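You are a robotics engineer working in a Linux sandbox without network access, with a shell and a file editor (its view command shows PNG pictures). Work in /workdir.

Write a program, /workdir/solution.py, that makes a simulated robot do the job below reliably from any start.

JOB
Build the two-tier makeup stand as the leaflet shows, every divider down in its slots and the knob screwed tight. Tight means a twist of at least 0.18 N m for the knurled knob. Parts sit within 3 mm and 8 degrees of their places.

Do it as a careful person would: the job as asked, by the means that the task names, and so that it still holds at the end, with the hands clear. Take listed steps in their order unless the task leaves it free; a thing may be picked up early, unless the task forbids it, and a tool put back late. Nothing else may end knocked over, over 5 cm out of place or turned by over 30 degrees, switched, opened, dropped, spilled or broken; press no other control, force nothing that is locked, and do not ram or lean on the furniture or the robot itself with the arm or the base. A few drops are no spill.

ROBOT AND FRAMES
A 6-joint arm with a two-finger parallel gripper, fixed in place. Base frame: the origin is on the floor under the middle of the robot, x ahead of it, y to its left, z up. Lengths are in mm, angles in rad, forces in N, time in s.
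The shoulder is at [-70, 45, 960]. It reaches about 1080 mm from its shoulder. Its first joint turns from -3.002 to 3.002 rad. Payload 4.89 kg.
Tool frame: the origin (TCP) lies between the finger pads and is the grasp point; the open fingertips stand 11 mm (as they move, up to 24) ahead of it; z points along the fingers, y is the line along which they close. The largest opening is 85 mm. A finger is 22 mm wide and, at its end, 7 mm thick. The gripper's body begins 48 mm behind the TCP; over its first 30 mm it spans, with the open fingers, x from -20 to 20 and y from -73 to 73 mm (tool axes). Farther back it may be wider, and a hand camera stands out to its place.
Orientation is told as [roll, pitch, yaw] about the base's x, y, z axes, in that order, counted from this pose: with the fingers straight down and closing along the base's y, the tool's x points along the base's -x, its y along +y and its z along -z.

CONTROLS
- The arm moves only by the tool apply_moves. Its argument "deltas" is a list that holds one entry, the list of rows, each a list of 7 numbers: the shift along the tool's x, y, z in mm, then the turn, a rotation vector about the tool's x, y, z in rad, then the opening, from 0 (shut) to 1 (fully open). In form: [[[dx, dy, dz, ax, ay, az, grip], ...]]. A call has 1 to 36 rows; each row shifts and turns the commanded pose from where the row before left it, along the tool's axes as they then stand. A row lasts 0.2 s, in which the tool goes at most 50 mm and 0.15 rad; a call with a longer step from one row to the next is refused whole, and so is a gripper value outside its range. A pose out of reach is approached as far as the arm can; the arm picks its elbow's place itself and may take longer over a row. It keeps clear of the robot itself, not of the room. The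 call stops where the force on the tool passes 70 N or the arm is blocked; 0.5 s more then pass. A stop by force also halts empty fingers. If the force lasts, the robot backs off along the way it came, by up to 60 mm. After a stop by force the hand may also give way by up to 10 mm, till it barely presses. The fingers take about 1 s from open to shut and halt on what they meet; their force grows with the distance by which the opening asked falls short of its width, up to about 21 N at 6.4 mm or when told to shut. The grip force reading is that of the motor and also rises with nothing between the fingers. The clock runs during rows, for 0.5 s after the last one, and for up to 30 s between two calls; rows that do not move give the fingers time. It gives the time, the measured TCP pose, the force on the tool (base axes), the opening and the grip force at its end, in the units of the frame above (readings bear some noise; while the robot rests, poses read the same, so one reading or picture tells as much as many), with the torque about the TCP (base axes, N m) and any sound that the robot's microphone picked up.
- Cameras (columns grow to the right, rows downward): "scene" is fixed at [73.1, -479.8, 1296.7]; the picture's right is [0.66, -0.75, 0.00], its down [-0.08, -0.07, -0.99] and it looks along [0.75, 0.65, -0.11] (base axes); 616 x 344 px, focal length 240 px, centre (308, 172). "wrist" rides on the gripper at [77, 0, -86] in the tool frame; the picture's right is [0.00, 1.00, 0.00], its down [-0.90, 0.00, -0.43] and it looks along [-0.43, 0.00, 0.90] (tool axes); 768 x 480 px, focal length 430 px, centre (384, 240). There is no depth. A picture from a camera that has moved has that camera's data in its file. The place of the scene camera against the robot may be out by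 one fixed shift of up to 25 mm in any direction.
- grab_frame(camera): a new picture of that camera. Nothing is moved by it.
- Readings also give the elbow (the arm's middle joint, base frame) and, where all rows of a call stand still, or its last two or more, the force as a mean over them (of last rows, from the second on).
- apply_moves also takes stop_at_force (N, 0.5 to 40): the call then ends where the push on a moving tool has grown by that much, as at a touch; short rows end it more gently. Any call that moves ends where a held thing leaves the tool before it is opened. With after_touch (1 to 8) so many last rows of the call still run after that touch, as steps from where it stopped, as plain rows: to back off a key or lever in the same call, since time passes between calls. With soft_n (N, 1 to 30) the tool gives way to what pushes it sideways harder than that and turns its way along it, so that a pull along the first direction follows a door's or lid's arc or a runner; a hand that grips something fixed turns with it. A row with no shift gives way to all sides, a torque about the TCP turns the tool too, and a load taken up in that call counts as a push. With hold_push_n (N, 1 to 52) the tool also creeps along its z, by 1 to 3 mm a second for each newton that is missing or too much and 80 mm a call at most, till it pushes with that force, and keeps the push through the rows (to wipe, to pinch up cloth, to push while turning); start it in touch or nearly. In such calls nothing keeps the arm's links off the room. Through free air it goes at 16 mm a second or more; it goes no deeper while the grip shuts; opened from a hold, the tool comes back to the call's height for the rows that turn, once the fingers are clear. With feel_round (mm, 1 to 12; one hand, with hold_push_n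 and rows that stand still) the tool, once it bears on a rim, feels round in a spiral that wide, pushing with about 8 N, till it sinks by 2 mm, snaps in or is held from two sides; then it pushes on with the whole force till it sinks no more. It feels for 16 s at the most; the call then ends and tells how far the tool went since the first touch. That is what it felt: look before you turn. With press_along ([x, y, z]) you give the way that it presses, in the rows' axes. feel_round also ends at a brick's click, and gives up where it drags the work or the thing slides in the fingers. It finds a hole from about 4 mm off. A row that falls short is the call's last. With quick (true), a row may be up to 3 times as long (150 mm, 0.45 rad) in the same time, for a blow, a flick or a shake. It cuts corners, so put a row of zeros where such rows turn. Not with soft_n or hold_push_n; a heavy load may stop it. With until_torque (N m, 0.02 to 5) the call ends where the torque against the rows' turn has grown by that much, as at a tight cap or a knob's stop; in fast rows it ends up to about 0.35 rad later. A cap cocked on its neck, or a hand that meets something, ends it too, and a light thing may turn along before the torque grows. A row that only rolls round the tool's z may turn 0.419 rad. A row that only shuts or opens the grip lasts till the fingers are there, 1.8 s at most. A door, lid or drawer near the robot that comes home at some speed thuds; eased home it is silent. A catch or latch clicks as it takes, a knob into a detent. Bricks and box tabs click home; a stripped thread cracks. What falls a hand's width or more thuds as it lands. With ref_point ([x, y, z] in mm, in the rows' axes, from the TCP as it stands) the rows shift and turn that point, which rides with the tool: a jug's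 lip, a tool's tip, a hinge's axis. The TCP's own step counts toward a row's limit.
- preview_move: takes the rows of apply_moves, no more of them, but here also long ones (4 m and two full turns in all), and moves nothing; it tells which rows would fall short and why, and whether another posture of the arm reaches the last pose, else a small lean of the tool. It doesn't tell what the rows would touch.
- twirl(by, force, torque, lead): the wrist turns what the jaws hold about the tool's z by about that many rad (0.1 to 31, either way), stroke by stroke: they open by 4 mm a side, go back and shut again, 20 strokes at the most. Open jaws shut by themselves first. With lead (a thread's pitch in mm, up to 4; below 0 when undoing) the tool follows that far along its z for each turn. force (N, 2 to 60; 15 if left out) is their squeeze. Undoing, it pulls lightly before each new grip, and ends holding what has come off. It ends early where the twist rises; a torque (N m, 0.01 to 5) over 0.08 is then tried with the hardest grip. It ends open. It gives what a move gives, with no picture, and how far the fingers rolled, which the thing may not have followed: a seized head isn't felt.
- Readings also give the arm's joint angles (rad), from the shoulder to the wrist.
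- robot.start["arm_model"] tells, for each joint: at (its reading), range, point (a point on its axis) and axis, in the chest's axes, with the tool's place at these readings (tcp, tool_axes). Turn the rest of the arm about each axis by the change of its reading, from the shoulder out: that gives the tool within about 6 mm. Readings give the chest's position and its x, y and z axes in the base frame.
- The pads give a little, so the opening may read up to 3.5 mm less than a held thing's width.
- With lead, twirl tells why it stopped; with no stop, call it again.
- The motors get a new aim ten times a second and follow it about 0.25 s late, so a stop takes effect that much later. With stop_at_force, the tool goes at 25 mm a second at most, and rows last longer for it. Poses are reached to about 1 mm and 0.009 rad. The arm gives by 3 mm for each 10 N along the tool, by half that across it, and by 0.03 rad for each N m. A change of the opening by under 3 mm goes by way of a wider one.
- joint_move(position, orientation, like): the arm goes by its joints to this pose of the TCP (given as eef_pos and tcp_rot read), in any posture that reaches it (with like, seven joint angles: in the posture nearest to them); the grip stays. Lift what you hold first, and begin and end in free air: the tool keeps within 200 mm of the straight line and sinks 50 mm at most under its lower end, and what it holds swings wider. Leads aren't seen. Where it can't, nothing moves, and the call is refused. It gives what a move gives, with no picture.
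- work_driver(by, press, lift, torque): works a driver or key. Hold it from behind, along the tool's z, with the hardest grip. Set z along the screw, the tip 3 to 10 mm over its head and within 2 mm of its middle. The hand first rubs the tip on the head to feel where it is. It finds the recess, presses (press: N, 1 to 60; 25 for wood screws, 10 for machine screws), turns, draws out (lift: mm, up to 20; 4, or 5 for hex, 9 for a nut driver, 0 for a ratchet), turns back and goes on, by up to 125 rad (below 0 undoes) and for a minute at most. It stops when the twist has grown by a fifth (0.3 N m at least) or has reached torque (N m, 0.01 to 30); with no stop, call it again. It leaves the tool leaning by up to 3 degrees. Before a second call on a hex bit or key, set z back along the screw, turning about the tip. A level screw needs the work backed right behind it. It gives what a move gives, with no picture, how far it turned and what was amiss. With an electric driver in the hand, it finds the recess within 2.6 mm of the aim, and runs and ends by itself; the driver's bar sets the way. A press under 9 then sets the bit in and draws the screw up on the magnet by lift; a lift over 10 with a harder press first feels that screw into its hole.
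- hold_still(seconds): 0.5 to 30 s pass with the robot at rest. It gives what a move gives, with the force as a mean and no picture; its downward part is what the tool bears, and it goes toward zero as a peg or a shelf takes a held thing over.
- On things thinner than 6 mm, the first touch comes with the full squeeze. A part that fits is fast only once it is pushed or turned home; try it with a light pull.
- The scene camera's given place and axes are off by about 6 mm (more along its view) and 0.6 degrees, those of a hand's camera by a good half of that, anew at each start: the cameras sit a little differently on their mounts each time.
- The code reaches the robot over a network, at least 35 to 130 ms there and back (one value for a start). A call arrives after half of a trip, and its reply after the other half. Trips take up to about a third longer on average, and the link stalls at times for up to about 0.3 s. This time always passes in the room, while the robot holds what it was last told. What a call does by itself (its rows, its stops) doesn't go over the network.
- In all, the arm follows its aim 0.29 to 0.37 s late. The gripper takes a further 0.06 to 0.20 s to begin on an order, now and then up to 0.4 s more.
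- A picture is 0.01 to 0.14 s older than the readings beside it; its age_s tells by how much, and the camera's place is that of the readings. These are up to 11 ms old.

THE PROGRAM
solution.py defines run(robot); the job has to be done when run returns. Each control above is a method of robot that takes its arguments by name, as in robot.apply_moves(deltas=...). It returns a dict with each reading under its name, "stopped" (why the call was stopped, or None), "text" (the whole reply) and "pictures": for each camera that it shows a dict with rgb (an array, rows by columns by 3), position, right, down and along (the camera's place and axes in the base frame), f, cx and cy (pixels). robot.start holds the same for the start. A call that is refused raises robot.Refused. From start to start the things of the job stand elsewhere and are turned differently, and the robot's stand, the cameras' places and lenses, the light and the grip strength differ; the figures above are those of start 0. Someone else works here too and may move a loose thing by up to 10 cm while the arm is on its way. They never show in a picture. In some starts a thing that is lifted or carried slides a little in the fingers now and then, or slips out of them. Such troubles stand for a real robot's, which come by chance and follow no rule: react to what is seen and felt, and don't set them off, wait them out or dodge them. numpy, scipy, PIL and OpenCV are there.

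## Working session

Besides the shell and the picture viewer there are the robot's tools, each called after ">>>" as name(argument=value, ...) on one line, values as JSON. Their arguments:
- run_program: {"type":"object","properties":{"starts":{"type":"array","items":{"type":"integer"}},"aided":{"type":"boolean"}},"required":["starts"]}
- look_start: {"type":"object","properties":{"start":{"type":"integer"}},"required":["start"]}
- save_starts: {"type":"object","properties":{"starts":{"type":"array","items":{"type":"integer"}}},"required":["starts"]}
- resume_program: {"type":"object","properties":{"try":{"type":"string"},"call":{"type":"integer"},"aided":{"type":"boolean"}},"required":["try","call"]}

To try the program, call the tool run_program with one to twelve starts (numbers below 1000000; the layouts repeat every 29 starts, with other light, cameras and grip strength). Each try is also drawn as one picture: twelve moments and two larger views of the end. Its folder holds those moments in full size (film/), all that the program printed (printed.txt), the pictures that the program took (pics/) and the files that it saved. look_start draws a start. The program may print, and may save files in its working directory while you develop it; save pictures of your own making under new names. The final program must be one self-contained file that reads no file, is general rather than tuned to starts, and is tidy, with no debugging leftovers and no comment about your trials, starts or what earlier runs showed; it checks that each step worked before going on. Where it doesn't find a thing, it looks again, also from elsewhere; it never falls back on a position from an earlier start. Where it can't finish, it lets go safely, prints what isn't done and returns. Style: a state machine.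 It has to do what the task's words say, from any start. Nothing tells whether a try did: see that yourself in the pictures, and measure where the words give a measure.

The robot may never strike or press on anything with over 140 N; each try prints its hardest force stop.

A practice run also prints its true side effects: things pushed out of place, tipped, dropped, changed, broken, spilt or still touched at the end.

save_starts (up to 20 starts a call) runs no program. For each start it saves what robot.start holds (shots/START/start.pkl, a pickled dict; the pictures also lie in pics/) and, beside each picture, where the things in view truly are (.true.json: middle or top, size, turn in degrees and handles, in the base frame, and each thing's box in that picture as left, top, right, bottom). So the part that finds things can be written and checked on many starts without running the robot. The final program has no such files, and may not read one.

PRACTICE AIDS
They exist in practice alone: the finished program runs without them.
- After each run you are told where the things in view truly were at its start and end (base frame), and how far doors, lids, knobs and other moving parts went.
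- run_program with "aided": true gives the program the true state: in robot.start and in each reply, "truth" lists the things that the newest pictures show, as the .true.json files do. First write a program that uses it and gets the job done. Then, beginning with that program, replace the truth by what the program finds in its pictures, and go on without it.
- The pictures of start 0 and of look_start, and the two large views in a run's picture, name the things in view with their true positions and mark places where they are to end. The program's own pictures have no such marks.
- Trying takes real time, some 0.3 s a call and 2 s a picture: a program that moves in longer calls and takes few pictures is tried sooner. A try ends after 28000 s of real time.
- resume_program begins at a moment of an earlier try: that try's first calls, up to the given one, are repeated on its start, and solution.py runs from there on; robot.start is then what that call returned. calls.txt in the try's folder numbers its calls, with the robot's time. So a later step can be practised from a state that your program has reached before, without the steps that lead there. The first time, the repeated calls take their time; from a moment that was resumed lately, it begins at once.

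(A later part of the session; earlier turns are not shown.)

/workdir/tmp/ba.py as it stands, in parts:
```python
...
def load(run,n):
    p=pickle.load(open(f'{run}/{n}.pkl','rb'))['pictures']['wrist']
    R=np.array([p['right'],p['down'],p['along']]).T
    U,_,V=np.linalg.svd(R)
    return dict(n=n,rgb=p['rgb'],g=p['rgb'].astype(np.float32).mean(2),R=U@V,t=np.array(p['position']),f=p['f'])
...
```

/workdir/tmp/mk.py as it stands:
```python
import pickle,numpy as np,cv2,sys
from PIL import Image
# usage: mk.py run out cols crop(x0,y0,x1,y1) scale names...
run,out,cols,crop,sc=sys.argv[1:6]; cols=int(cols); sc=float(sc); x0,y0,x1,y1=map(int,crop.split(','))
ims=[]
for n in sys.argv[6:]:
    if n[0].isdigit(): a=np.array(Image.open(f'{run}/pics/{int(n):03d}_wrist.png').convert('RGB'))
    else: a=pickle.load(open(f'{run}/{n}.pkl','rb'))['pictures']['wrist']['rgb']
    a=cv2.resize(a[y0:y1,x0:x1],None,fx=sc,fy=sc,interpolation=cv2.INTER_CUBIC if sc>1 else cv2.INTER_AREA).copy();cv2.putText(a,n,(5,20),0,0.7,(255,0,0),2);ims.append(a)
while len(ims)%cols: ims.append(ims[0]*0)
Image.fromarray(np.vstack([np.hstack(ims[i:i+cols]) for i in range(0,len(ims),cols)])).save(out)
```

View /workdir/tmp/a.png

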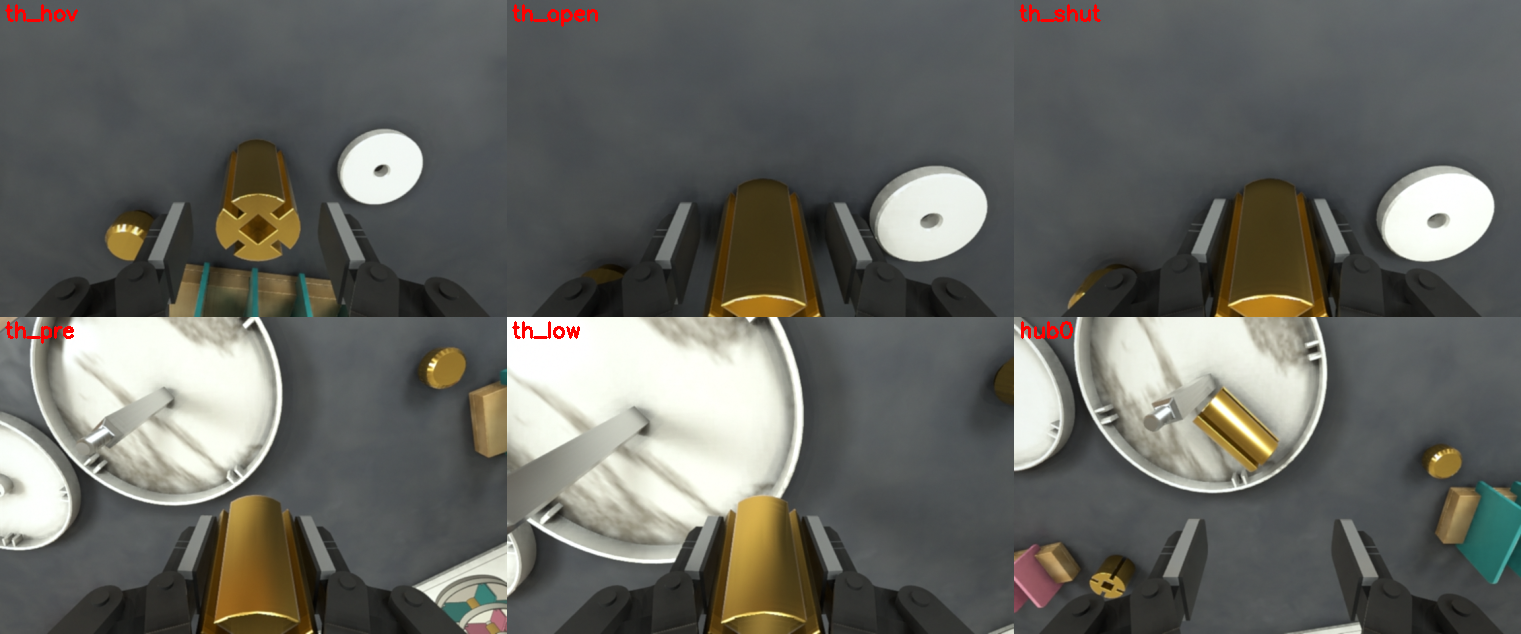

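```bash
cd /workdir; python3 - <<'E'
import pickle,glob
for n in ['cal0','cal1','cal2','cal3','cal4','cal5','cal6','th_hov','th_open','th_shut','th_pre','th_low','hub0','hub1','hub2']:
    r=pickle.load(open(f'runs/010_start10/{n}.pkl','rb'))
    print(n,r['state']['clock'],r['state']['eef_pos'],[(t['name'],t['centre'],t['yaw']) for t in r['truth'] if t['name'] in('stand base','tall hub')])
E
python3 tmp/mk.py runs/010_start10 tmp/a.png 4 0,0,768,480 0.5 cal0 cal1 cal2 cal3 cal4 cal5 cal6 hub1; head -30 runs/010_start10/calls.txt
```

```text
cal0 4.8 [463.1, 427.6, 929.2] [('stand base', [472.0, 371.0, 811.0], -34.0), ('tall hub', [294.0, 594.0, 771.0], 94.0)]
cal1 9.8 [505.9, 420.7, 929.2] [('stand base', [470.0, 362.0, 811.0], -34.0), ('tall hub', [294.0, 594.0, 771.0], 94.0)]
cal2 14.4 [517.9, 453.7, 929.3] [('stand base', [470.0, 362.0, 811.0], -34.0), ('tall hub', [294.0, 594.0, 771.0], 94.0)]
cal3 24.0 [466.3, 468.3, 930.0] [('stand base', [470.0, 362.0, 811.0], -34.0), ('tall hub', [294.0, 594.0, 771.0], 94.0)]
cal4 28.6 [499.8, 473.9, 929.7] [('stand base', [470.0, 362.0, 811.0], -34.0), ('tall hub', [294.0, 594.0, 771.0], 94.0)]
cal5 36.8 [512.1, 466.9, 929.7] [('stand base', [470.0, 362.0, 811.0], -34.0), ('tall hub', [294.0, 594.0, 771.0], 94.0)]
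cal6 39.0 [413.1, 384.5, 934.0] [('stand base', [470.0, 362.0, 811.0], -34.0), ('tall hub', [294.0, 594.0, 771.0], 94.0)]
th_hov 43.8 [294.2, 592.8, 813.4] [('stand base', [470.0, 362.0, 811.0], -34.0), ('tall hub', [294.0, 594.0, 771.0], 94.0)]
th_open 47.9 [293.8, 594.2, 763.6] [('stand base', [470.0, 362.0, 811.0], -34.0), ('tall hub', [294.0, 594.0, 771.0], 94.0)]
th_shut 50.1 [293.8, 594.2, 763.6] [('stand base', [470.0, 362.0, 811.0], -34.0), ('tall hub', [294.0, 594.0, 771.0], 94.0)]
th_pre 59.9 [487.5, 446.4, 909.2] [('stand base', [470.0, 362.0, 811.0], -34.0), ('tall hub', [488.0, 447.0, 916.0], 61.0)]
th_low 67.6 [487.7, 445.7, 832.0] [('stand base', [470.0, 362.0, 811.0], -34.0), ('tall hub', [488.0, 446.0, 839.0], 61.0)]
hub0 77.1 [474.6, 434.3, 913.1] [('stand base', [470.0, 362.0, 811.0], -34.0), ('tall hub', [481.0, 405.0, 775.0], -4.0)]
hub1 82.1 [498.2, 432.4, 912.3] [('stand base', [470.0, 362.0, 811.0], -34.0), ('tall hub', [481.0, 405.0, 775.0], -4.0)]
hub2 90.0 [475.4, 458.2, 913.2] [('stand base', [470.0, 362.0, 811.0], -34.0), ('tall hub', [481.0, 405.0, 775.0], -4.0)]
1 0.9 s apply_moves
2 3.2 s apply_moves
3 4.8 s apply_moves
4 4.8 s grab_frame
5 5.8 s apply_moves
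6 8.7 s apply_moves
7 9.8 s apply_moves
8 9.8 s grab_frame
9 10.8 s apply_moves
10 13.3 s apply_moves
11 14.4 s apply_moves
12 14.5 s grab_frame
13 15.4 s apply_moves
14 19.1 s apply_moves
15 22.9 s apply_moves
16 24.0 s apply_moves
17 24.0 s grab_frame
18 25.0 s apply_moves
19 27.5 s apply_moves
20 28.6 s apply_moves
21 28.7 s grab_frame
22 29.6 s apply_moves
23 32.3 s apply_moves
24 35.0 s apply_moves
25 36.8 s apply_moves
26 36.8 s grab_frame
27 39.0 s apply_moves
28 39.0 s grab_frame
29 39.9 s apply_moves
30 42.0 s apply_moves
```

View /workdir/tmp/a.png

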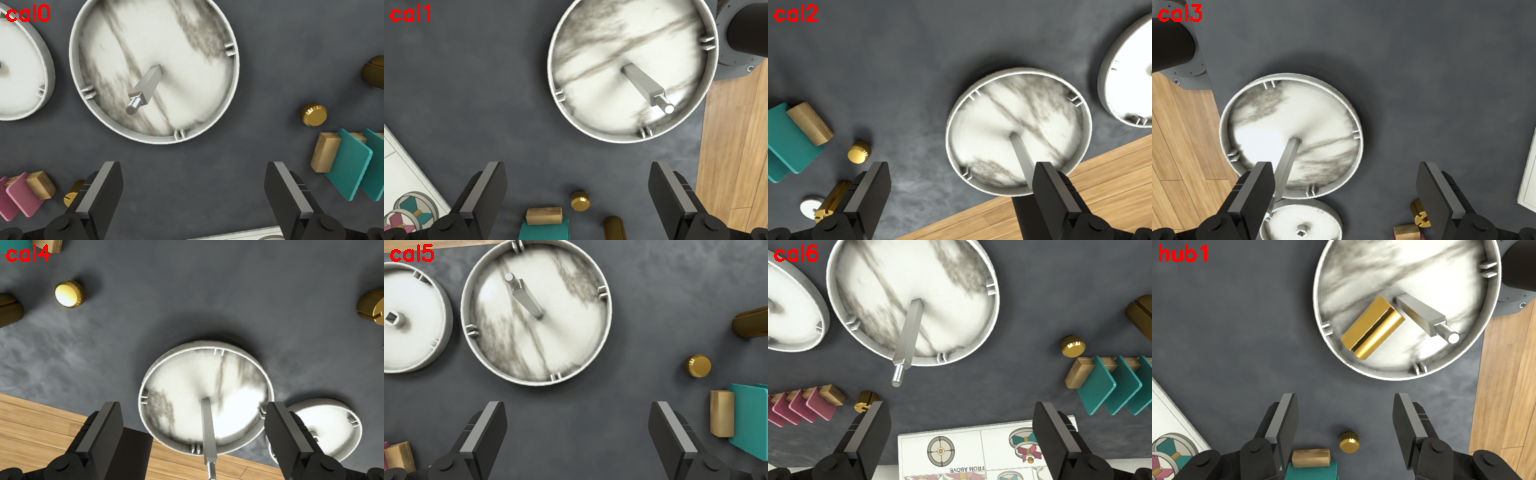

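```bash
cd /workdir; cat > solution.py <<'E'
import numpy as np, pickle, os
from scipy.spatial.transform import Rotation as Rot
np.set_printoptions(precision=2,suppress=True)
R0=np.diag([-1.,1,-1])
CAM=np.array([77.,0,-86]); CAL=np.array([-0.431,0,0.9024])
def Rof(rpy): return Rot.from_euler('xyz',rpy).as_matrix()@R0
def rpy(R): return Rot.from_matrix(R@R0.T).as_euler('xyz')
def tip(w): return -33+np.sqrt(57.5**2-(w/2-5.6)**2)
def d(a): return np.array([np.cos(a),np.sin(a),0])
def look(target,dist,az,el):
    tilt=np.pi/2-el-np.arcsin(0.431)
    R=Rof([0,-tilt,az])
    return np.array(target)-R@CAL*dist-R@CAM,R
STD=('clock','eef_pos','tcp_rot','ft_force','moment','opening','grasp_force','joint angles','elbow','chest position','chest axes','mean force')
class A:
    def __init__(s,robot):
        s.r=robot; s.last=robot.start; s.g=1.0; s.p,s.R=s.pose(); s.T={}; s.note(robot.start['truth']); s.log=open('log.txt','w')
    def pr(s,*a): print(*a,file=s.log,flush=True)
    def note(s,tr):
        T={}
        for t in tr: T.setdefault(t['name'],[]).append((np.array(t['centre']),np.radians(t['yaw']),t.get('tilt')))
        s.T.update(T)
    def pose(s): return np.array(s.last['eef_pos'],float),Rof(s.last['tcp_rot'])
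    def go(s,p,R=None,w=None,step=35,tag='',hold=0,**kw):
        if w is not None: s.g=w/85
        if R is None: R=s.R
        p=np.array(p,float); p0=s.p
        rv=Rot.from_matrix(s.R.T@R).as_rotvec()
        n=int(max(1,np.ceil(np.linalg.norm(p-s.p)/step),np.ceil(np.linalg.norm(rv)/0.14)))
        rows=[]
        for i in range(n):
            Ri=s.R@Rot.from_rotvec(rv*i/n).as_matrix()
            rows.append(list(Ri.T@(p-s.p)/n)+list(rv/n)+[s.g])
        rows+=[[0]*6+[s.g]]*hold
        while rows:
            s.last=s.r.apply_moves(deltas=[[[float(x) for x in r] for r in rows[:36]]],**kw); rows=rows[36:]
            if s.last['stopped']: break
        s.p,s.R=p,R
        m=s.last
        extra=[l for l in m['text'].split('\n') if l.split(':')[0] not in STD and not l.startswith('joints allow')]
        if tag or m['stopped']: s.pr('%.0f'%m['clock'],tag,p,'err',s.pose()[0]-p,'F',m.get('mean force',m['ft_force']),'M',m['moment'],'w',m['opening'],m['grasp_force'],m['stopped'],extra)
        if m['stopped'] and np.linalg.norm(p-p0)>0:
            u=(p-p0)/np.linalg.norm(p-p0); s.p=p0+u*((s.pose()[0]-p0)@u)
    def z(s,z,**kw): s.go([s.p[0],s.p[1],z],**kw)
    def yaw(s): return rpy(s.R)[2]
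    def over(s,xy,yaw,z,w=None):
        s.z(max(z,s.p[2]))
        y0=s.yaw();y0=(y0-0.7+np.pi)%(2*np.pi)-np.pi+0.7
        if abs(yaw-y0)>2.5: s.go(s.p,Rof([0,0,(yaw+y0)/2]))
        s.go([xy[0],xy[1],s.p[2]],Rof([0,0,yaw]),w=w)
    def grip(s,w,tag='grip'): s.go(s.p,w=w,tag=tag)
    def snap(s,name):
        r=s.r.grab_frame(camera='wrist'); r['state']=dict(s.last); s.note(r['truth'])
        pickle.dump(r,open(name+'.pkl','wb'))
    def tr(s,name): s.pr('      truth',name,[(c.tolist(),round(np.degrees(y)),t) for c,y,t in s.T[name]])
def near(a,ref,per): return (a-ref+per/2)%per-per/2+ref
def run(robot):
    a=A(robot); T=a.T
    def base(): return T['stand base'][0][0]*[1,1,0],T['stand base'][0][1]
    def views(tag,azs=(0.7,2.2),z=790,dist=230):
        for k,az in enumerate(azs):
            p,R=look(base()[0]+[0,0,z],dist,az,np.radians(64.5))
            a.over(p,az,p[2]);a.z(p[2],hold=1);a.snap(f'{tag}{k}')
    views('cal',(0.7,2.2,-0.8),790,260)
    B,by=base()
    p,R=look(B+[0,0,790],260,0.7,np.radians(90));a.over(p,0.7,p[2]);a.go(p,R,hold=1);a.snap('cal3')
    p,R=look(B+[0,0,790],290,0.7,np.radians(45));a.go(p,R,hold=1);a.snap('cal4')
    a.pr(robot.preview_move(deltas=[[[0,0,0,0,0,0,1]]])['text'])
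    def pick(name,where,ztip,w,wopen):
        z=ztip+tip(w)
        c,yaw=where(); a.over(c,yaw,930,w=wopen); a.z(z+60,hold=1);a.snap(name+'_hov')
        c,yaw=where(); a.go([c[0],c[1],z+40],Rof([0,0,yaw]))
        a.z(z+6,step=5,stop_at_force=5); a.z(z,step=1,hold=3,tag=name+' down',stop_at_force=5); a.snap(name+'_open')
        a.grip(0); a.snap(name+'_shut')
        a.z(a.p[2]+20,step=4,hold=5,tag='lifted',stop_at_force=15)
        return z
    def round_(n,off=np.pi/4): return lambda:(T[n][0][0],near(T[n][0][1]+off,0.7,np.pi/2))
    def onpost(name,n,z0,zseat,wrel,zmin=0):
        B,by=base(); ty=near(by+np.pi/4,0.7,np.pi/2)
        a.over(B,ty,z0+900); a.z(z0+900,hold=1); a.snap(name+'_far');a.tr(n); B,by=base(); a.go(B+[0,0,z0+885],step=1.5,hold=3,tag='over');a.snap(name+'_pre');a.tr(n)
        a.z(max(z0+zseat+6,zmin),step=2,hold=3,tag=name+' in',stop_at_force=6);a.snap(name+'_in')
        a.z(max(z0+zseat-3,zmin),step=1,hold=3,tag=name+' seat',stop_at_force=4);a.pr('seat',a.pose()[0][2]-z0);a.snap(name+'_seat')
        if wrel: a.grip(wrel); a.snap(name+'_rel');a.tr(n);a.tr('stand base')
    z0=pick('th',round_('tall hub'),802-15,38,60)-740
    onpost('th','tall hub',z0,756,50,zmin=829)
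    views('hub',z=800,dist=230)
    def divider(name,n,L,H,k,ztop_hub,zfloor,probe):
        B,by=base()
        ang=by+k*np.pi/2; ty=near(ang,0.7,np.pi); sgn=np.sign(np.cos(ty-ang))
        off=-12 if L>70 else -2
        def where():
            c,y,_=[t for t in T[n] if abs(t[0][2]-746-H/2)<3][0]; y=near(y,0.7,np.pi)
            return c+d(y)*off*sgn,y
        allv=list(T[n]) if k==0 else None
        if k==0: T[n+'0']=[t for t in allv]
        c,y,_=T[n+'0'][k]; y=near(y,0.7,np.pi)
        z0=pick(name,lambda:(c+d(y)*off*sgn,y),746+H-20,4,22)-746
        tgt=B+d(ang)*(11.5+L/2+off)
        a.over(tgt,ty,z0+900); a.z(z0+ztop_hub+12); a.z(z0+ztop_hub+2,step=1,hold=3,tag='over');a.snap(name+'_pre');a.tr(n)
        side=d(ty+np.pi/2)
        for i,o in enumerate(probe+[0,.5,-.5,1,-1,0,.5,-.5,1,-1,0,0]):
            a.go(tgt+side*o+[0,0,z0+ztop_hub+1.5],step=1)
            l0=(a.pose()[0]-tgt)@side
            a.z(z0+ztop_hub-3,step=1,stop_at_force=2.5,hold=2)
            p=a.pose()[0]; a.pr('   try',o,'lat %.2f -> %.2f rad %.2f z %.2f'%(l0,(p-tgt)@side,(p-tgt)@d(ang),p[2]-z0-ztop_hub),a.last.get('mean force',a.last['ft_force']),a.last['moment'])
            if i>=len(probe) and not a.last['stopped'] and a.last['ft_force'][2]<2.5: break
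            a.z(z0+ztop_hub+1.5,step=2)
        else:
            a.snap(name+'_fail'); raise SystemExit('no slot')
        a.snap(name+'_in')
        a.z(z0+zfloor+18,step=4,hold=3,stop_at_force=6,tag='mid')
        a.z(z0+zfloor-3,step=1.5,hold=3,stop_at_force=6,tag='seat'); a.pr('floor',a.pose()[0][2]-z0)
        a.snap(name+'_seat');a.grip(18);a.z(a.p[2]+30,step=5);a.z(940,hold=1);a.snap(name+'_up');a.tr(n);a.tr('stand base')
    try:
        for k in range(4): divider('td%d'%k,'tall divider',82,60,k,818,756,[-1.5,-1,-.5,0,.5,1,1.5] if k==0 else [])
        a.grip(85);views('tds',z=800,dist=230)
        z0=pick('ut',round_('upper tier'),747,22,44)-740
        onpost('ut','upper tier',z0,818,36)
        a.z(940);a.grip(85);views('tier',(0.7,),z=830,dist=210)
        z0=pick('sh',round_('short hub'),770-20,38,60)-740
        onpost('sh','short hub',z0,835,52)
        a.z(940);a.grip(85);views('shub',z=850,dist=190)
        for k in range(4): divider('sd%d'%k,'short divider',60,40,k,865,823,[])
        a.grip(85);views('sds',z=850,dist=190)
        z0=pick('di',round_('top disc'),742,50,70)-740
        onpost('di','top disc',z0,865,62)
        a.z(940);a.grip(85);views('disc',(0.7,),z=860,dist=180)
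        z0=pick('kn',round_('knurled knob'),748,30,50)-740
        onpost('kn','knurled knob',z0,874,0)
        for i in range(4):
            a.last=robot.twirl(by=20,force=15,torque=0.25,lead=1.25);a.pr(a.last['text'],{k:v for k,v in a.last.items() if k not in STD and k not in('text','truth','pictures')});a.snap('tw%d'%i);a.tr('knurled knob');a.tr('stand base')
            if a.last['stopped']:break
        a.p,a.R=a.pose();a.g=a.last['opening']/85
        a.z(940);a.grip(85);views('end',z=860,dist=200)
    except SystemExit as e: print(e)
E
```

```text
(no output)
```

>>> run_program(starts=[10,13,26], aided=true)

```text
start 10: the program ran to its end; ended at 498 s after 353 calls; force stops 0; side effects: ms short2 is still touched; picture: runs/011_start10/film.png
truly, at the start (base frame, mm): stand base middle [488.0, 446.0, 811.0], turned -29.0 degrees; tall hub middle [294.0, 594.0, 771.0], turned 94.0 degrees; short hub middle [720.0, 404.0, 755.0], turned 7.0 degrees; upper tier middle [603.0, 215.0, 749.0], turned 8.0 degrees; tall divider middle [334.0, 738.0, 776.0], turned 40.0 degrees; tall divider middle [357.0, 710.0, 776.0], turned 40.0 degrees; tall divider middle [380.0, 682.0, 776.0], turned 40.0 degrees; tall divider middle [403.0, 655.0, 776.0], turned 40.0 degrees; short divider middle [761.0, 339.0, 766.0], turned 54.0 degrees; short divider middle [790.0, 318.0, 766.0], turned 54.0 degrees; short divider middle [819.0, 297.0, 766.0], turned 54.0 degrees; short divider middle [849.0, 276.0, 766.0], turned 54.0 degrees; top disc middle [235.0, 644.0, 744.0], turned 120.0 degrees; knurled knob middle [385.0, 573.0, 752.0], turned -66.0 degrees; divider holder middle [369.0, 696.0, 749.0], turned -50.0 degrees
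truly, at the end (base frame, mm): stand base middle [488.0, 446.0, 811.0], turned -29.0 degrees; short hub middle [488.0, 446.0, 849.0], turned -29.0 degrees; upper tier middle [488.0, 446.0, 827.0], turned -30.0 degrees; tall divider middle [513.0, 492.0, 786.0], turned 61.0 degrees; tall divider middle [443.0, 471.0, 786.0], turned -29.0 degrees; tall divider middle [463.0, 400.0, 786.0], turned 61.0 degrees; short divider middle [524.0, 426.0, 842.0], turned -30.0 degrees; short divider middle [509.0, 483.0, 842.0], turned 60.0 degrees; short divider middle [455.0, 465.0, 887.0], turned -30.0 degrees; top disc middle [235.0, 644.0, 744.0], turned 120.0 degrees; knurled knob middle [385.0, 573.0, 752.0], turned -66.0 degrees; divider holder middle [369.0, 696.0, 749.0], turned -50.0 degrees; leaflet middle [719.0, 731.0, 873.0], turned -36.0 degrees
no slot

start 13: the program ran to its end; ended at 617 s after 447 calls; force stops 0; side effects: none; picture: runs/011_start13/film.png
truly, at the start (base frame, mm): stand base middle [504.0, 551.0, 811.0], turned 124.0 degrees; tall hub middle [370.0, 388.0, 771.0], turned 47.0 degrees; short hub middle [334.0, 479.0, 755.0], turned -39.0 degrees; upper tier middle [661.0, 246.0, 749.0], turned -18.0 degrees; tall divider middle [210.0, 647.0, 776.0], turned 71.0 degrees; tall divider middle [244.0, 635.0, 776.0], turned 71.0 degrees; tall divider middle [278.0, 623.0, 776.0], turned 71.0 degrees; tall divider middle [312.0, 611.0, 776.0], turned 71.0 degrees; short divider middle [703.0, 425.0, 766.0], turned 43.0 degrees; short divider middle [728.0, 399.0, 766.0], turned 43.0 degrees; short divider middle [752.0, 373.0, 766.0], turned 43.0 degrees; short divider middle [777.0, 347.0, 766.0], turned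 43.0 degrees; top disc middle [385.0, 719.0, 744.0], turned -8.0 degrees; knurled knob middle [165.0, 726.0, 752.0], turned 8.0 degrees; divider holder middle [740.0, 386.0, 749.0], turned -47.0 degrees; divider holder middle [261.0, 629.0, 749.0], turned -19.0 degrees
truly, at the end (base frame, mm): stand base middle [504.0, 551.0, 811.0], turned 124.0 degrees; short hub middle [504.0, 551.0, 849.0], turned 34.0 degrees; upper tier middle [504.0, 551.0, 827.0], turned 34.0 degrees; tall divider middle [475.0, 595.0, 786.0], turned 124.0 degrees; tall divider middle [460.0, 523.0, 786.0], turned 34.0 degrees; tall divider middle [533.0, 508.0, 786.0], turned 124.0 degrees; tall divider middle [547.0, 580.0, 786.0], turned 34.0 degrees; short divider middle [480.0, 586.0, 842.0], turned 124.0 degrees; short divider middle [470.0, 529.0, 842.0], turned 34.0 degrees; short divider middle [527.0, 517.0, 842.0], turned 124.0 degrees; short divider middle [539.0, 575.0, 842.0], turned 34.0 degrees; top disc middle [504.0, 551.0, 868.0], turned 33.0 degrees; knurled knob middle [511.0, 593.0, 834.0], turned 130.0 degrees; leaflet middle [660.0, 760.0, 873.0], turned -37.0 degrees; divider holder middle [261.0, 630.0, 749.0], turned -19.0 degrees; divider holder middle [739.0, 387.0, 749.0], turned -47.0 degrees

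start 26: the program ran to its end; ended at 245 s after 178 calls; force stops 0; side effects: ms tall2 is still touched; picture: runs/011_start26/film.png
truly, at the start (base frame, mm): stand base middle [430.0, 566.0, 811.0], turned -44.0 degrees; tall hub middle [253.0, 516.0, 771.0], turned 58.0 degrees; short hub middle [351.0, 436.0, 755.0], turned 40.0 degrees; upper tier middle [682.0, 356.0, 749.0], turned -64.0 degrees; tall divider middle [233.0, 769.0, 776.0], turned 81.0 degrees; tall divider middle [269.0, 763.0, 776.0], turned 81.0 degrees; tall divider middle [304.0, 757.0, 776.0], turned 81.0 degrees; tall divider middle [340.0, 751.0, 776.0], turned 81.0 degrees; short divider middle [724.0, 587.0, 766.0], turned 34.0 degrees; short divider middle [744.0, 557.0, 766.0], turned 34.0 degrees; short divider middle [764.0, 527.0, 766.0], turned 34.0 degrees; short divider middle [784.0, 497.0, 766.0], turned 34.0 degrees; top disc middle [506.0, 715.0, 744.0], turned 113.0 degrees; knurled knob middle [195.0, 605.0, 752.0], turned 159.0 degrees; divider holder middle [287.0, 760.0, 749.0], turned -9.0 degrees
truly, at the end (base frame, mm): stand base middle [430.0, 566.0, 811.0], turned -44.0 degrees; tall hub middle [430.0, 566.0, 787.0], turned 46.0 degrees; short hub middle [351.0, 436.0, 755.0], turned 40.0 degrees; upper tier middle [682.0, 356.0, 749.0], turned -64.0 degrees; tall divider middle [468.0, 529.0, 786.0], turned -44.0 degrees; tall divider middle [467.0, 604.0, 786.0], turned 46.0 degrees; tall divider middle [393.0, 602.0, 846.0], turned -44.0 degrees; top disc middle [506.0, 715.0, 744.0], turned 113.0 degrees; divider holder middle [287.0, 760.0, 749.0], turned -9.0 degrees; leaflet middle [609.0, 843.0, 873.0], turned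 -50.0 degrees; divider holder middle [754.0, 542.0, 749.0], turned -56.0 degrees
no slot
```

```bash
cd /workdir; cut -c1-260 runs/011_start13/log.txt | grep -v 'truth .* divider' | head -230
```

```text
every row is in reach
34 th down [370.   388.   809.92] err [ 0.2  -0.1  -0.92] F [0.15, -0.07, -0.17] M [0.02, 0.02, -0.03] w 60.3 0.1 None []
36 grip [370.   388.   809.92] err [ 0.2   0.   -0.82] F [0.22, 0.17, 0.03] M [-0.01, 0.0, 0.01] w 37.1 34.3 None []
38 lifted [370.   388.   829.92] err [ 0.2   0.1  -1.22] F [-0.04, 0.0, -1.13] M [-0.03, 0.0, -0.01] w 37.1 34.0 None []
      truth tall hub [([503.0, 550.0, 931.0], 124, 0)]
47 over [504.   551.   954.92] err [ 0.6  -0.2  -0.42] F [0.1, 0.24, -1.03] M [0.04, -0.03, 0.0] w 37.1 33.9 None []
      truth tall hub [([504.0, 550.0, 917.0], 124, 0)]
61 th in [504.   551.   831.92] err [0.1  0.6  2.28] F [-0.5, 0.9, 1.3] M [0.0, -0.09, 0.01] w 37.1 34.2 stopped in row 27: the force on the tool changed by as much as was asked; the commanded pose now lies on the row's line, as far along as the tool got ["sto
62 th seat [504. 551. 829.] err [0.1 0.7 5.2] F [0.4, 0.9, -1.4] M [-0.04, 0.02, 0.02] w 37.1 33.8 stopped in row 4: the force on the tool changed by as much as was asked; the commanded pose now lies on the row's line, as far along as the tool got ["stopped in
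seat 764.2831867860838
64 grip [504.  551.  834.2] err [0.  0.7 0. ] F [-0.04, 0.17, 0.0] M [0.0, -0.04, 0.03] w 50.3 0.1 None []
      truth tall hub [([504.0, 551.0, 787.0], 124, 0)]
      truth stand base [([504.0, 551.0, 811.0], 124, 0)]
83 td0 down [206.09 635.65 810.39] err [ 0.51  0.65 -0.29] F [0.02, -0.03, -0.04] M [0.0, 0.01, 0.0] w 21.9 0.2 None []
84 grip [206.09 635.65 810.39] err [ 0.51  0.65 -0.29] F [0.08, 0.0, 0.01] M [-0.03, 0.02, -0.02] w 4.1 30.4 None []
87 lifted [206.09 635.65 830.39] err [ 0.71  0.55 -1.49] F [-0.11, -0.17, -0.3] M [-0.01, 0.03, 0.0] w 4.1 30.7 None []
95 over [481.35 584.58 884.39] err [ 1.15  0.22 -0.49] F [0.01, 0.05, -0.18] M [0.02, -0.01, 0.0] w 4.1 31.0 None []
   try -1.5 lat -1.91 -> -1.50 rad 0.71 z -3.19 [-1.77, 0.77, 0.76] [0.02, 0.11, -0.02]
102  [482.18 585.14 879.39] err [-0.28  0.66  0.91] F [0.1, 0.9, 0.4] M [-0.01, 0.0, -0.05] w 4.1 31.0 stopped in row 6: the force on the tool changed by as much as was asked; the commanded pose now lies on the row's line, as far along as the tool got ["stoppe
   try -1 lat -1.16 -> -1.14 rad 0.71 z -2.09 [0.1, 0.9, 0.4] [-0.01, 0.0, -0.05]
   try -0.5 lat -1.36 -> -1.22 rad 0.65 z -2.09 [-0.22, 0.26, 0.25] [0.02, 0.04, 0.0]
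   try 0 lat -0.03 -> -0.05 rad 0.35 z -1.39 [0.25, 0.21, -0.16] [0.0, 0.03, 0.0]
   try 0.5 lat -0.16 -> 0.64 rad 0.58 z -1.89 [-0.34, 1.0, 1.15] [0.01, -0.02, 0.0]
   try 1 lat 0.58 -> 0.75 rad 0.41 z -1.59 [-0.2, 0.22, 0.31] [-0.02, -0.01, 0.0]
122  [480.11 583.74 879.39] err [0.09 0.66 1.61] F [-0.55, 1.37, 2.85] M [0.04, 0.0, -0.02] w 4.1 30.8 stopped in row 7: the force on the tool changed by as much as was asked; the commanded pose now lies on the row's line, as far along as the tool got ["stoppe
   try 1.5 lat 1.61 -> 1.05 rad 0.50 z -1.39 [-0.55, 1.37, 2.85] [0.04, 0.0, -0.02]
127  [481.35 584.58 879.39] err [0.05 0.72 1.61] F [-1.52, 1.24, 1.2] M [0.04, 0.02, 0.02] w 4.1 30.8 stopped in row 7: the force on the tool changed by as much as was asked; the commanded pose now lies on the row's line, as far along as the tool got ["stopped
   try 0 lat -0.61 -> -0.44 rad 0.57 z -1.39 [-1.52, 1.24, 1.2] [0.04, 0.02, 0.02]
   try 0.5 lat -0.11 -> -0.36 rad 0.63 z -3.59 [-0.78, 0.85, -0.15] [0.06, 0.07, 0.01]
134 mid [480.94 584.3  838.39] err [-0.14  1.2   0.51] F [-0.06, -0.17, -0.36] M [0.02, 0.02, -0.01] w 4.1 30.8 None []
137 seat [480.94 584.3  817.39] err [0.06 0.9  6.01] F [-0.9, 0.8, 2.0] M [0.09, 0.06, -0.01] w 4.1 31.1 stopped in row 13: the force on the tool changed by as much as was asked; the commanded pose now lies on the row's line, as far along as the tool got ["sto
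floor 759.0128063066331
139 grip [480.94 584.3  823.4 ] err [ 0.06  0.8  -0.1 ] F [0.01, -0.16, 0.28] M [0.0, 0.0, 0.0] w 17.8 0.0 None []
      truth stand base [([504.0, 551.0, 811.0], 124, 0)]
152 td1 down [247.91 646.35 810.39] err [0.49 0.85 0.41] F [0.21, -0.02, 0.22] M [0.0, 0.0, 0.01] w 21.9 0.0 None []
153 grip [247.91 646.35 810.39] err [0.49 0.85 0.41] F [0.05, 0.17, -0.01] M [0.02, 0.0, 0.0] w 3.9 31.4 None []
156 lifted [247.91 646.35 830.39] err [0.09 1.95 0.11] F [-0.08, 0.0, -0.45] M [0.0, -0.04, 0.0] w 3.9 30.6 None []
164 over [470.42 528.35 884.39] err [-0.42  0.75  0.41] F [0.06, 0.15, 0.01] M [-0.05, 0.02, 0.02] w 3.9 30.1 None []
166  [470.42 528.35 879.39] err [ 0.18 -0.05  2.71] F [0.7, -0.7, -0.7] M [-0.01, 0.01, -0.01] w 3.9 31.0 stopped in row 4: the force on the tool changed by as much as was asked; the commanded pose now lies on the row's line, as far along as the tool got ["sto
   try 0 lat 0.69 -> -0.14 rad -0.12 z -0.29 [0.7, -0.7, -0.7] [-0.01, 0.01, -0.01]
169  [470.14 528.77 879.39] err [0.36 0.13 2.91] F [-0.3, -0.3, 0.0] M [-0.02, 0.01, -0.02] w 3.9 31.0 stopped in row 4: the force on the tool changed by as much as was asked; the commanded pose now lies on the row's line, as far along as the tool got ["stoppe
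   try 0.5 lat 0.55 -> 0.41 rad -0.37 z -0.09 [-0.3, -0.3, 0.0] [-0.02, 0.01, -0.02]
173  [470.7  527.94 879.39] err [0.2  0.36 3.21] F [-0.4, 0.0, 0.0] M [-0.01, 0.05, -0.01] w 3.9 30.4 stopped in row 5: the force on the tool changed by as much as was asked; the commanded pose now lies on the row's line, as far along as the tool got ["stopped
   try -0.5 lat -0.53 -> -0.31 rad -0.37 z 0.21 [-0.4, 0.0, 0.0] [-0.01, 0.05, -0.01]
176  [469.86 529.18 879.39] err [0.94 0.12 3.91] F [-0.2, 0.3, 0.7] M [0.02, 0.0, 0.03] w 3.9 30.9 stopped in row 3: the force on the tool changed by as much as was asked; the commanded pose now lies on the row's line, as far along as the tool got ["stopped in
   try 1 lat 0.66 -> 0.58 rad -0.84 z 0.91 [-0.2, 0.3, 0.7] [0.02, 0.0, 0.03]
180  [470.98 527.52 879.39] err [-0.38 -0.42  2.11] F [-0.2, 0.4, -0.2] M [0.0, -0.01, 0.04] w 3.9 31.2 stopped in row 5: the force on the tool changed by as much as was asked; the commanded pose now lies on the row's line, as far along as the tool got ["stopp
   try -1 lat -1.08 -> -1.14 rad 0.55 z -0.89 [-0.2, 0.4, -0.2] [0.0, -0.01, 0.04]
184  [470.42 528.35 879.39] err [-0.62  0.05  2.01] F [-1.0, -0.2, 0.4] M [-0.01, 0.02, 0.0] w 3.9 30.7 stopped in row 6: the force on the tool changed by as much as was asked; the commanded pose now lies on the row's line, as far along as the tool got ["stopp
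   try 0 lat 0.60 -> 0.39 rad 0.49 z -0.99 [-1.0, -0.2, 0.4] [-0.01, 0.02, 0.0]
   try 0.5 lat 1.39 -> 1.05 rad 0.40 z -3.49 [-0.08, -0.52, 0.27] [-0.05, -0.02, 0.04]
191 mid [470.14 528.77 838.39] err [-0.34  0.53  0.01] F [-2.08, -2.9, 0.96] M [-0.14, 0.1, -0.06] w 3.9 31.5 None []
194 seat [470.14 528.77 817.39] err [-0.44  0.13  8.41] F [0.1, -0.4, 1.1] M [-0.03, 0.06, 0.01] w 3.9 30.5 stopped in row 12: the force on the tool changed by as much as was asked; the commanded pose now lies on the row's line, as far along as the tool got ["
floor 761.4128063066331
196 grip [470.14 528.77 825.8 ] err [-0.44  0.13  0.  ] F [-0.08, 0.02, 0.14] M [0.02, 0.02, -0.01] w 18.2 0.1 None []
      truth stand base [([504.0, 551.0, 811.0], 124, 0)]
209 td2 down [281.91 634.35 810.39] err [-0.71  0.85 -0.29] F [-0.02, 0.28, 0.13] M [-0.01, -0.03, -0.02] w 21.9 0.1 None []
210 grip [281.91 634.35 810.39] err [-0.61  0.85 -0.29] F [0.02, -0.06, 0.02] M [0.0, -0.02, 0.01] w 3.9 31.6 None []
213 lifted [281.91 634.35 830.39] err [-1.11  0.45 -0.19] F [-0.11, 0.07, -0.34] M [-0.01, -0.02, -0.01] w 3.9 30.7 None []
221 over [526.65 517.42 884.39] err [ 0.05  0.08 -0.79] F [-0.18, -0.03, -0.58] M [-0.04, 0.03, 0.0] w 3.9 30.9 None []
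   try 0 lat -0.09 -> 0.27 rad -1.12 z -3.29 [0.01, 0.33, -0.02] [0.0, 0.01, 0.0]
227 mid [526.65 517.42 838.39] err [-0.55 -0.92  0.41] F [1.31, 1.29, -0.16] M [0.04, -0.05, -0.08] w 3.9 31.0 None []
231 seat [526.65 517.42 817.39] err [-0.75 -0.02  2.81] F [0.0, 0.3, 0.8] M [-0.01, -0.04, -0.03] w 3.9 30.9 stopped in row 15: the force on the tool changed by as much as was asked; the commanded pose now lies on the row's line, as far along as the tool got [
floor 755.8128063066332
232 grip [526.65 517.42 820.2 ] err [-0.75 -0.02  0.  ] F [0.12, -0.11, 0.26] M [0.02, 0.0, -0.01] w 17.8 0.1 None []
      truth stand base [([504.0, 551.0, 811.0], 124, 0)]
245 td3 down [308.09 599.65 810.39] err [-0.09  1.25 -0.19] F [-0.26, 0.21, 0.03] M [0.0, -0.01, 0.02] w 22.1 0.1 None []
247 grip [308.09 599.65 810.39] err [ 0.01  1.25 -0.19] F [-0.06, -0.11, -0.19] M [0.0, -0.02, 0.0] w 4.2 31.3 None []
249 lifted [308.09 599.65 830.39] err [-0.09  1.55 -0.69] F [-0.07, -0.16, -0.29] M [0.01, -0.02, -0.01] w 4.2 31.0 None []
258 over [537.58 573.65 884.39] err [ 0.02 -0.25 -0.99] F [0.0, -0.13, -0.16] M [0.01, -0.04, -0.03] w 4.2 31.1 None []
   try 0 lat -0.19 -> -0.19 rad 0.02 z -2.99 [-0.07, 0.05, -0.1] [0.03, -0.01, 0.02]
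264 mid [537.58 573.65 838.39] err [-0.08 -0.15 -0.59] F [0.12, -0.14, -0.3] M [0.01, 0.01, -0.04] w 4.2 31.1 None []
268 seat [537.58 573.65 817.39] err [-0.38  0.45  3.01] F [-0.28, -0.44, 7.16] M [0.04, -0.04, 0.0] w 4.2 30.5 stopped in row 16: the force on the tool changed by as much as was asked; the commanded pose now lies on the row's line, as far along as the tool got
floor 756.0128063066331
269 grip [537.58 573.65 820.4 ] err [-0.38  0.45  0.  ] F [-0.25, 0.16, 0.17] M [0.01, -0.02, -0.02] w 18.1 0.1 None []
      truth stand base [([504.0, 551.0, 811.0], 124, 0)]
274 grip [537.58 573.65 940.  ] err [-0.08  0.75 -1.2 ] F [-0.08, -0.07, -0.18] M [-0.01, 0.02, 0.01] w 84.7 0.1 None []
293 ut down [661.   246.   771.25] err [-2.2  -0.6  -1.45] F [0.05, -0.19, 0.07] M [0.02, -0.02, 0.01] w 44.4 0.1 None []
295 grip [661.   246.   771.25] err [-2.2  -0.6  -1.35] F [0.09, -0.15, 0.08] M [0.04, -0.01, 0.02] w 23.6 34.6 None []
298 lifted [661.   246.   791.25] err [-1.2  -1.3  -1.35] F [0.23, -0.05, -0.87] M [0.06, 0.05, 0.02] w 23.6 34.8 None []
      truth upper tier [([504.0, 554.0, 907.0], 34, 0)]
306 over [504.   551.   916.25] err [ 0.8   1.   -0.25] F [0.07, 0.05, -1.32] M [0.0, 0.0, 0.02] w 23.6 34.4 None []
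      truth upper tier [([505.0, 554.0, 892.0], 34, 0)]
310 ut in [504.   551.   855.25] err [ 0.   -0.7  36.65] F [-1.5, -3.0, -2.5] M [-0.08, 0.05, 0.01] w 23.6 34.9 stopped in row 15: the force on the tool changed by as much as was asked; the commanded pose now lies on the row's line, as far along as the tool go
312 ut seat [504.   551.   846.25] err [-0.1  -0.5  43.75] F [-2.2, -3.5, 0.5] M [-0.12, 0.09, 0.02] w 23.6 35.1 stopped in row 5: the force on the tool changed by as much as was asked; the commanded pose now lies on the row's line, as far along as the tool go
seat 858.7541267862914
313 grip [504. 551. 890.] err [-0.6  0.8 -0.1] F [-0.22, -0.6, 0.19] M [0.01, 0.05, -0.01] w 36.2 0.1 None []
      truth upper tier [([504.0, 552.0, 827.0], 34, 0)]
      truth stand base [([504.0, 551.0, 811.0], 124, 0)]
315 grip [504. 551. 940.] err [-0.3  0.6  0.7] F [0.16, 0.19, 0.15] M [0.03, 0.02, -0.02] w 85.0 0.1 None []
328 sh down [334.   479.   772.92] err [-0.9   1.2  -0.72] F [0.1, 0.2, -0.01] M [0.03, -0.02, 0.03] w 60.5 0.0 None []
330 grip [334.   479.   772.92] err [-1.    1.1  -0.62] F [-0.09, -0.21, 0.12] M [-0.02, -0.02, 0.02] w 37.2 35.1 None []
332 lifted [334.   479.   792.92] err [ 0.5   1.4  -0.02] F [-0.04, 0.03, -0.62] M [0.01, -0.02, -0.03] w 37.2 34.9 None []
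      truth short hub [([503.0, 552.0, 914.0], 33, 0)]
341 over [504.   551.   917.92] err [-0.5   0.5   0.18] F [0.19, 0.15, -0.52] M [0.0, -0.01, -0.03] w 37.2 34.8 None []
      truth short hub [([504.0, 552.0, 901.0], 33, 0)]
347 sh in [504.   551.   873.92] err [-0.1  -0.3  -0.32] F [1.76, -2.07, 0.09] M [-0.04, -0.04, -0.01] w 37.2 34.8 None []
350 sh seat [504.   551.   864.92] err [-0.1  -0.2   1.28] F [1.86, -2.47, 1.44] M [-0.06, 0.0, 0.02] w 37.2 34.6 None []
seat 833.2831867860838
351 grip [504.   551.   864.92] err [-0.5   0.4   0.28] F [0.59, -0.45, 0.41] M [0.0, 0.02, -0.01] w 51.9 0.0 None []
      truth short hub [([504.0, 552.0, 849.0], 34, 0)]
      truth stand base [([504.0, 551.0, 811.0], 124, 0)]
354 grip [504. 551. 940.] err [1.4 0.3 0.2] F [0.07, -0.15, 0.11] M [0.0, 0.06, 0.01] w 85.2 0.0 None []
373 sd0 down [701.54 423.64 790.39] err [-0.74 -0.64 -0.59] F [-0.06, -0.01, 0.26] M [-0.01, 0.01, 0.04] w 22.1 0.1 None []
374 grip [701.54 423.64 790.39] err [-0.74 -0.64 -0.59] F [0.05, 0.13, -0.13] M [-0.02, -0.02, 0.0] w 4.0 31.3 None []
377 lifted [701.54 423.64 810.39] err [-0.84 -0.84 -1.09] F [-0.08, -0.29, 0.0] M [-0.02, 0.05, 0.01] w 4.0 31.3 None []
385 over [481.91 583.75 911.39] err [-0.41  0.35 -0.49] F [-0.02, 0.03, -0.31] M [0.02, 0.0, 0.0] w 4.0 31.1 None []
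   try 0 lat 0.09 -> -1.07 rad 0.18 z -4.09 [-0.06, 0.31, -0.17] [-0.04, -0.01, 0.02]
391 mid [481.91 583.75 885.39] err [ 0.49  0.95 -1.19] F [0.05, 0.0, 0.0] M [-0.01, 0.01, -0.04] w 4.0 31.2 None []
395 seat [481.91 583.75 864.39] err [-0.21  0.15  1.31] F [-0.63, -0.03, 3.68] M [-0.1, -0.04, -0.02] w 4.0 31.2 None []
floor 821.3128063066332
397 grip [481.91 583.75 864.39] err [-0.31  0.15  1.41] F [0.0, 0.05, -0.05] M [0.01, 0.02, -0.01] w 18.0 0.1 None []
      truth stand base [([504.0, 551.0, 811.0], 124, 0)]
410 sd1 down [729.46 400.36 790.39] err [-1.36 -1.56 -1.29] F [-0.24, -0.02, 0.25] M [0.01, -0.02, 0.0] w 22.0 0.1 None []
412 grip [729.46 400.36 790.39] err [-1.36 -1.66 -1.39] F [-0.02, -0.03, -0.15] M [-0.05, 0.0, 0.01] w 3.9 30.9 None []
415 lifted [729.46 400.36 810.39] err [-1.56 -0.56 -1.39] F [-0.14, 0.06, 0.01] M [-0.01, 0.0, -0.02] w 3.9 30.4 None []
423 over [471.25 528.91 911.39] err [ 0.35  1.39 -2.19] F [-0.04, -0.16, -0.28] M [0.03, 0.0, 0.04] w 3.9 30.9 None []
   try 0 lat 0.27 -> 0.43 rad -0.23 z -3.59 [-0.84, -0.33, 1.55] [0.01, 0.0, 0.0]
428 mid [471.25 528.91 885.39] err [-0.75  0.39 -0.89] F [-0.2, 0.07, -0.25] M [-0.02, 0.0, 0.0] w 3.9 31.4 None []
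430 seat [471.25 528.91 864.39] err [-0.95  0.49 10.71] F [-0.6, -0.4, -0.1] M [-0.01, -0.02, -0.02] w 3.9 30.8 stopped in row 9: the force on the tool changed by as much as was asked; the commanded pose now lies on the row's line, as far along as the tool got
floor 830.7128063066332
432 grip [471.25 528.91 875.1 ] err [-0.65  0.49  0.2 ] F [-0.11, -0.05, 0.0] M [0.03, 0.01, -0.05] w 17.9 0.0 None []
      truth stand base [([504.0, 551.0, 811.0], 124, 0)]
445 sd2 down [753.46 374.36 790.39] err [-1.66 -0.66 -1.29] F [-0.13, -0.15, -0.03] M [0.04, 0.02, -0.01] w 22.1 0.0 None []
447 grip [753.46 374.36 790.39] err [-1.66 -0.66 -1.29] F [-0.01, 0.13, -0.01] M [-0.02, -0.03, -0.03] w 4.0 31.1 None []
450 lifted [753.46 374.36 810.39] err [-2.26 -1.26 -0.89] F [-0.07, 0.03, -0.11] M [0.02, 0.02, 0.01] w 4.0 30.5 None []
458 over [526.09 518.25 911.39] err [ 0.11  0.45 -0.59] F [0.16, -0.12, -0.03] M [0.03, 0.01, 0.02] w 4.0 30.9 None []
460  [526.09 518.25 906.39] err [-0.79  0.75  0.51] F [0.5, -0.4, 0.0] M [0.0, -0.01, 0.04] w 4.0 31.0 stopped in row 6: the force on the tool changed by as much as was asked; the commanded pose now lies on the row's line, as far along as the tool got ["stoppe
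   try 0 lat -0.12 -> 0.24 rad -1.06 z -2.49 [0.5, -0.4, 0.0] [0.0, -0.01, 0.04]
   try 0.5 lat 0.12 -> 0.82 rad -0.73 z -2.89 [-0.14, 0.25, 0.02] [-0.03, -0.01, 0.0]
467 mid [525.67 517.97 885.39] err [ 0.23 -0.27  0.01] F [1.92, -2.8, 0.81] M [-0.06, -0.01, 0.02] w 4.0 31.6 None []
470 seat [525.67 517.97 864.39] err [ 0.13 -0.17  9.41] F [1.9, -1.2, -1.2] M [-0.1, -0.03, 0.01] w 4.0 31.2 stopped in row 10: the force on the tool changed by as much as was asked; the commanded pose now lies on the row's line, as far along as the tool got [
floor 829.4128063066331
471 grip [525.67 517.97 873.8 ] err [-1.27  1.73  1.  ] F [0.44, -0.26, -0.17] M [0.0, 0.0, 0.0] w 18.1 0.0 None []
      truth stand base [([504.0, 551.0, 811.0], 124, 0)]
484 sd3 down [775.54 345.64 790.39] err [-2.04  0.26 -1.19] F [0.04, 0.18, 0.1] M [0.02, 0.03, 0.01] w 22.2 0.1 None []
486 grip [775.54 345.64 790.39] err [-2.04  0.16 -1.19] F [0.03, -0.31, -0.09] M [0.01, -0.01, 0.04] w 4.1 31.4 None []
489 lifted [775.54 345.64 810.39] err [-2.74 -1.14 -0.99] F [0.01, -0.17, 0.09] M [0.02, 0.0, 0.01] w 4.1 31.0 None []
497 over [536.75 573.09 911.39] err [0.55 0.71 0.31] F [-0.16, -0.07, 0.2] M [0.02, -0.02, -0.02] w 4.1 30.6 None []
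   try 0 lat 0.28 -> 0.76 rad 0.33 z -2.09 [1.01, -1.43, 0.06] [-0.09, -0.03, 0.06]
502 mid [536.75 573.09 885.39] err [-0.35  0.61  1.51] F [-0.08, -0.2, 0.02] M [0.02, -0.02, 0.01] w 4.1 31.4 None []
505 seat [536.75 573.09 864.39] err [-0.25  0.81  9.61] F [0.5, 0.1, 0.6] M [-0.02, -0.04, -0.02] w 4.1 30.8 stopped in row 12: the force on the tool changed by as much as was asked; the commanded pose now lies on the row's line, as far along as the tool got [
floor 829.6128063066332
506 grip [536.75 573.09 874.  ] err [-0.25  0.81  0.  ] F [0.24, 0.05, 0.48] M [0.0, -0.01, -0.04] w 18.0 0.2 None []
      truth stand base [([504.0, 551.0, 811.0], 124, 0)]
511 grip [536.75 573.09 940.  ] err [ 0.05 -0.69  0.6 ] F [-0.04, -0.16, 0.04] M [-0.01, 0.03, 0.0] w 85.4 0.0 None []
530 di down [385.   719.   763.13] err [1.5  2.4  0.77] F [-0.1, -0.16, 0.3] M [0.05, -0.01, 0.02] w 70.5 0.0 None []
532 grip [385.   719.   763.13] err [1.5  2.4  0.97] F [0.09, 0.13, 0.14] M [0.0, -0.01, 0.0] w 48.5 33.9 None []
535 lifted [385.   719.   783.13] err [0.9  1.8  0.37] F [-0.09, 0.27, -0.14] M [0.03, -0.01, 0.0] w 48.5 34.2 None []
      truth top disc [([506.0, 551.0, 903.0], 34, 0)]
543 over [504.   551.   908.13] err [0.2  1.1  0.27] F [-0.22, 0.02, -0.3] M [-0.02, 0.01, -0.03] w 48.5 34.6 None []
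      truth top disc [([504.0, 550.0, 889.0], 34, 0)]
546 di in [504.   551.   894.13] err [0.2  1.9  0.77] F [2.54, 4.76, 1.48] M [0.06, -0.04, 0.03] w 48.5 34.1 None []
548 di seat [504.   551.   885.13] err [0.5  1.8  3.27] F [0.7, 2.4, 0.0] M [0.06, -0.02, 0.02] w 48.5 34.6 stopped in row 9: the force on the tool changed by as much as was asked; the commanded pose now lies on the row's line, as far along as the tool got ["s
seat 865.2715416809235
550 grip [504.  551.  888.4] err [-0.2  1.  -0.1] F [1.07, 1.48, -0.05] M [0.0, 0.0, -0.01] w 62.3 0.1 None []
      truth top disc [([504.0, 551.0, 868.0], 33, 0)]
      truth stand base [([504.0, 551.0, 811.0], 124, 0)]
552 grip [504. 551. 940.] err [ 0.7  0.3 -0.1] F [0.12, -0.12, -0.13] M [0.03, 0.02, 0.0] w 85.6 0.0 None []
568 kn down [165.   726.   771.73] err [0.2  3.6  0.87] F [-0.18, 0.1, -0.24] M [0.01, 0.0, -0.03] w 50.5 0.0 None []
570 grip [165.   726.   771.73] err [0.2  3.6  0.97] F [0.0, 0.01, -0.19] M [0.0, 0.01, 0.0] w 28.7 34.8 None []
572 lifted [165.   726.   791.73] err [1.   3.1  0.57] F [-0.06, -0.25, -0.39] M [0.02, 0.0, 0.01] w 28.7 34.8 None []
      truth knurled knob [([503.0, 548.0, 911.0], 34, 0)]
581 over [504.   551.   916.73] err [-0.5   0.1   0.17] F [0.13, 0.01, -0.83] M [-0.01, -0.01, 0.02] w 28.7 34.3 None []
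      truth knurled knob [([503.0, 548.0, 897.0], 34, 0)]
582 kn in [504.   551.   911.73] err [-0.5  -0.1   2.97] F [0.1, 0.0, 0.1] M [0.01, -0.03, 0.03] w 28.7 34.6 stopped in row 4: the force on the tool changed by as much as was asked; the commanded pose now lies on the row's line, as far along as the tool got ["
584 kn seat [504.   551.   902.73] err [-0.5  -0.1  11.97] F [-0.5, -0.1, 0.2] M [-0.01, 0.04, -0.02] w 28.7 34.7 stopped in row 4: the force on the tool changed by as much as was asked; the commanded pose now lies on the row's line, as far along as the tool g
seat 882.9735511423463
clock: 605.5
eef_pos: [503.3, 551.2, 911.3]
tcp_rot: [0.009, 0.001, 1.194]
ft_force: [-0.5, -0.1, 0.9]
mean force: [0.05, -0.08, -0.02]
moment: [0.0, 0.0, -0.01]
opening: 0.0
grasp_force: 22.0
joint angles: [0.7, 0.592, 0.0, 1.396, 1.981, 1.564, -0.494]
elbow: [237.7, 156.6, 1311.3]
chest position: [-0.2, 0.0, 960.0]
chest axes: [[1.0, 0.0, 0.0], [0.0, 1.0, 0.0], [0.0, 0.0, 1.0]]
fingers rolled: 3.316
strokes: 2
stopped: the grip shut on nothing {'stopped': 'the grip shut on nothing', 'fingers rolled': 3.316, 'strokes': 2}
      truth knurled knob [([511.0, 593.0, 834.0], 130, 180)]
      truth stand base [([504.0, 551.0, 811.0], 124, 0)]
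608 grip [503.3 551.2 940. ] err [-0.2 -0.7  0.8] F [-0.16, 0.0, -0.01] M [0.01, 0.0, -0.01] w 85.1 0.0 None []
```

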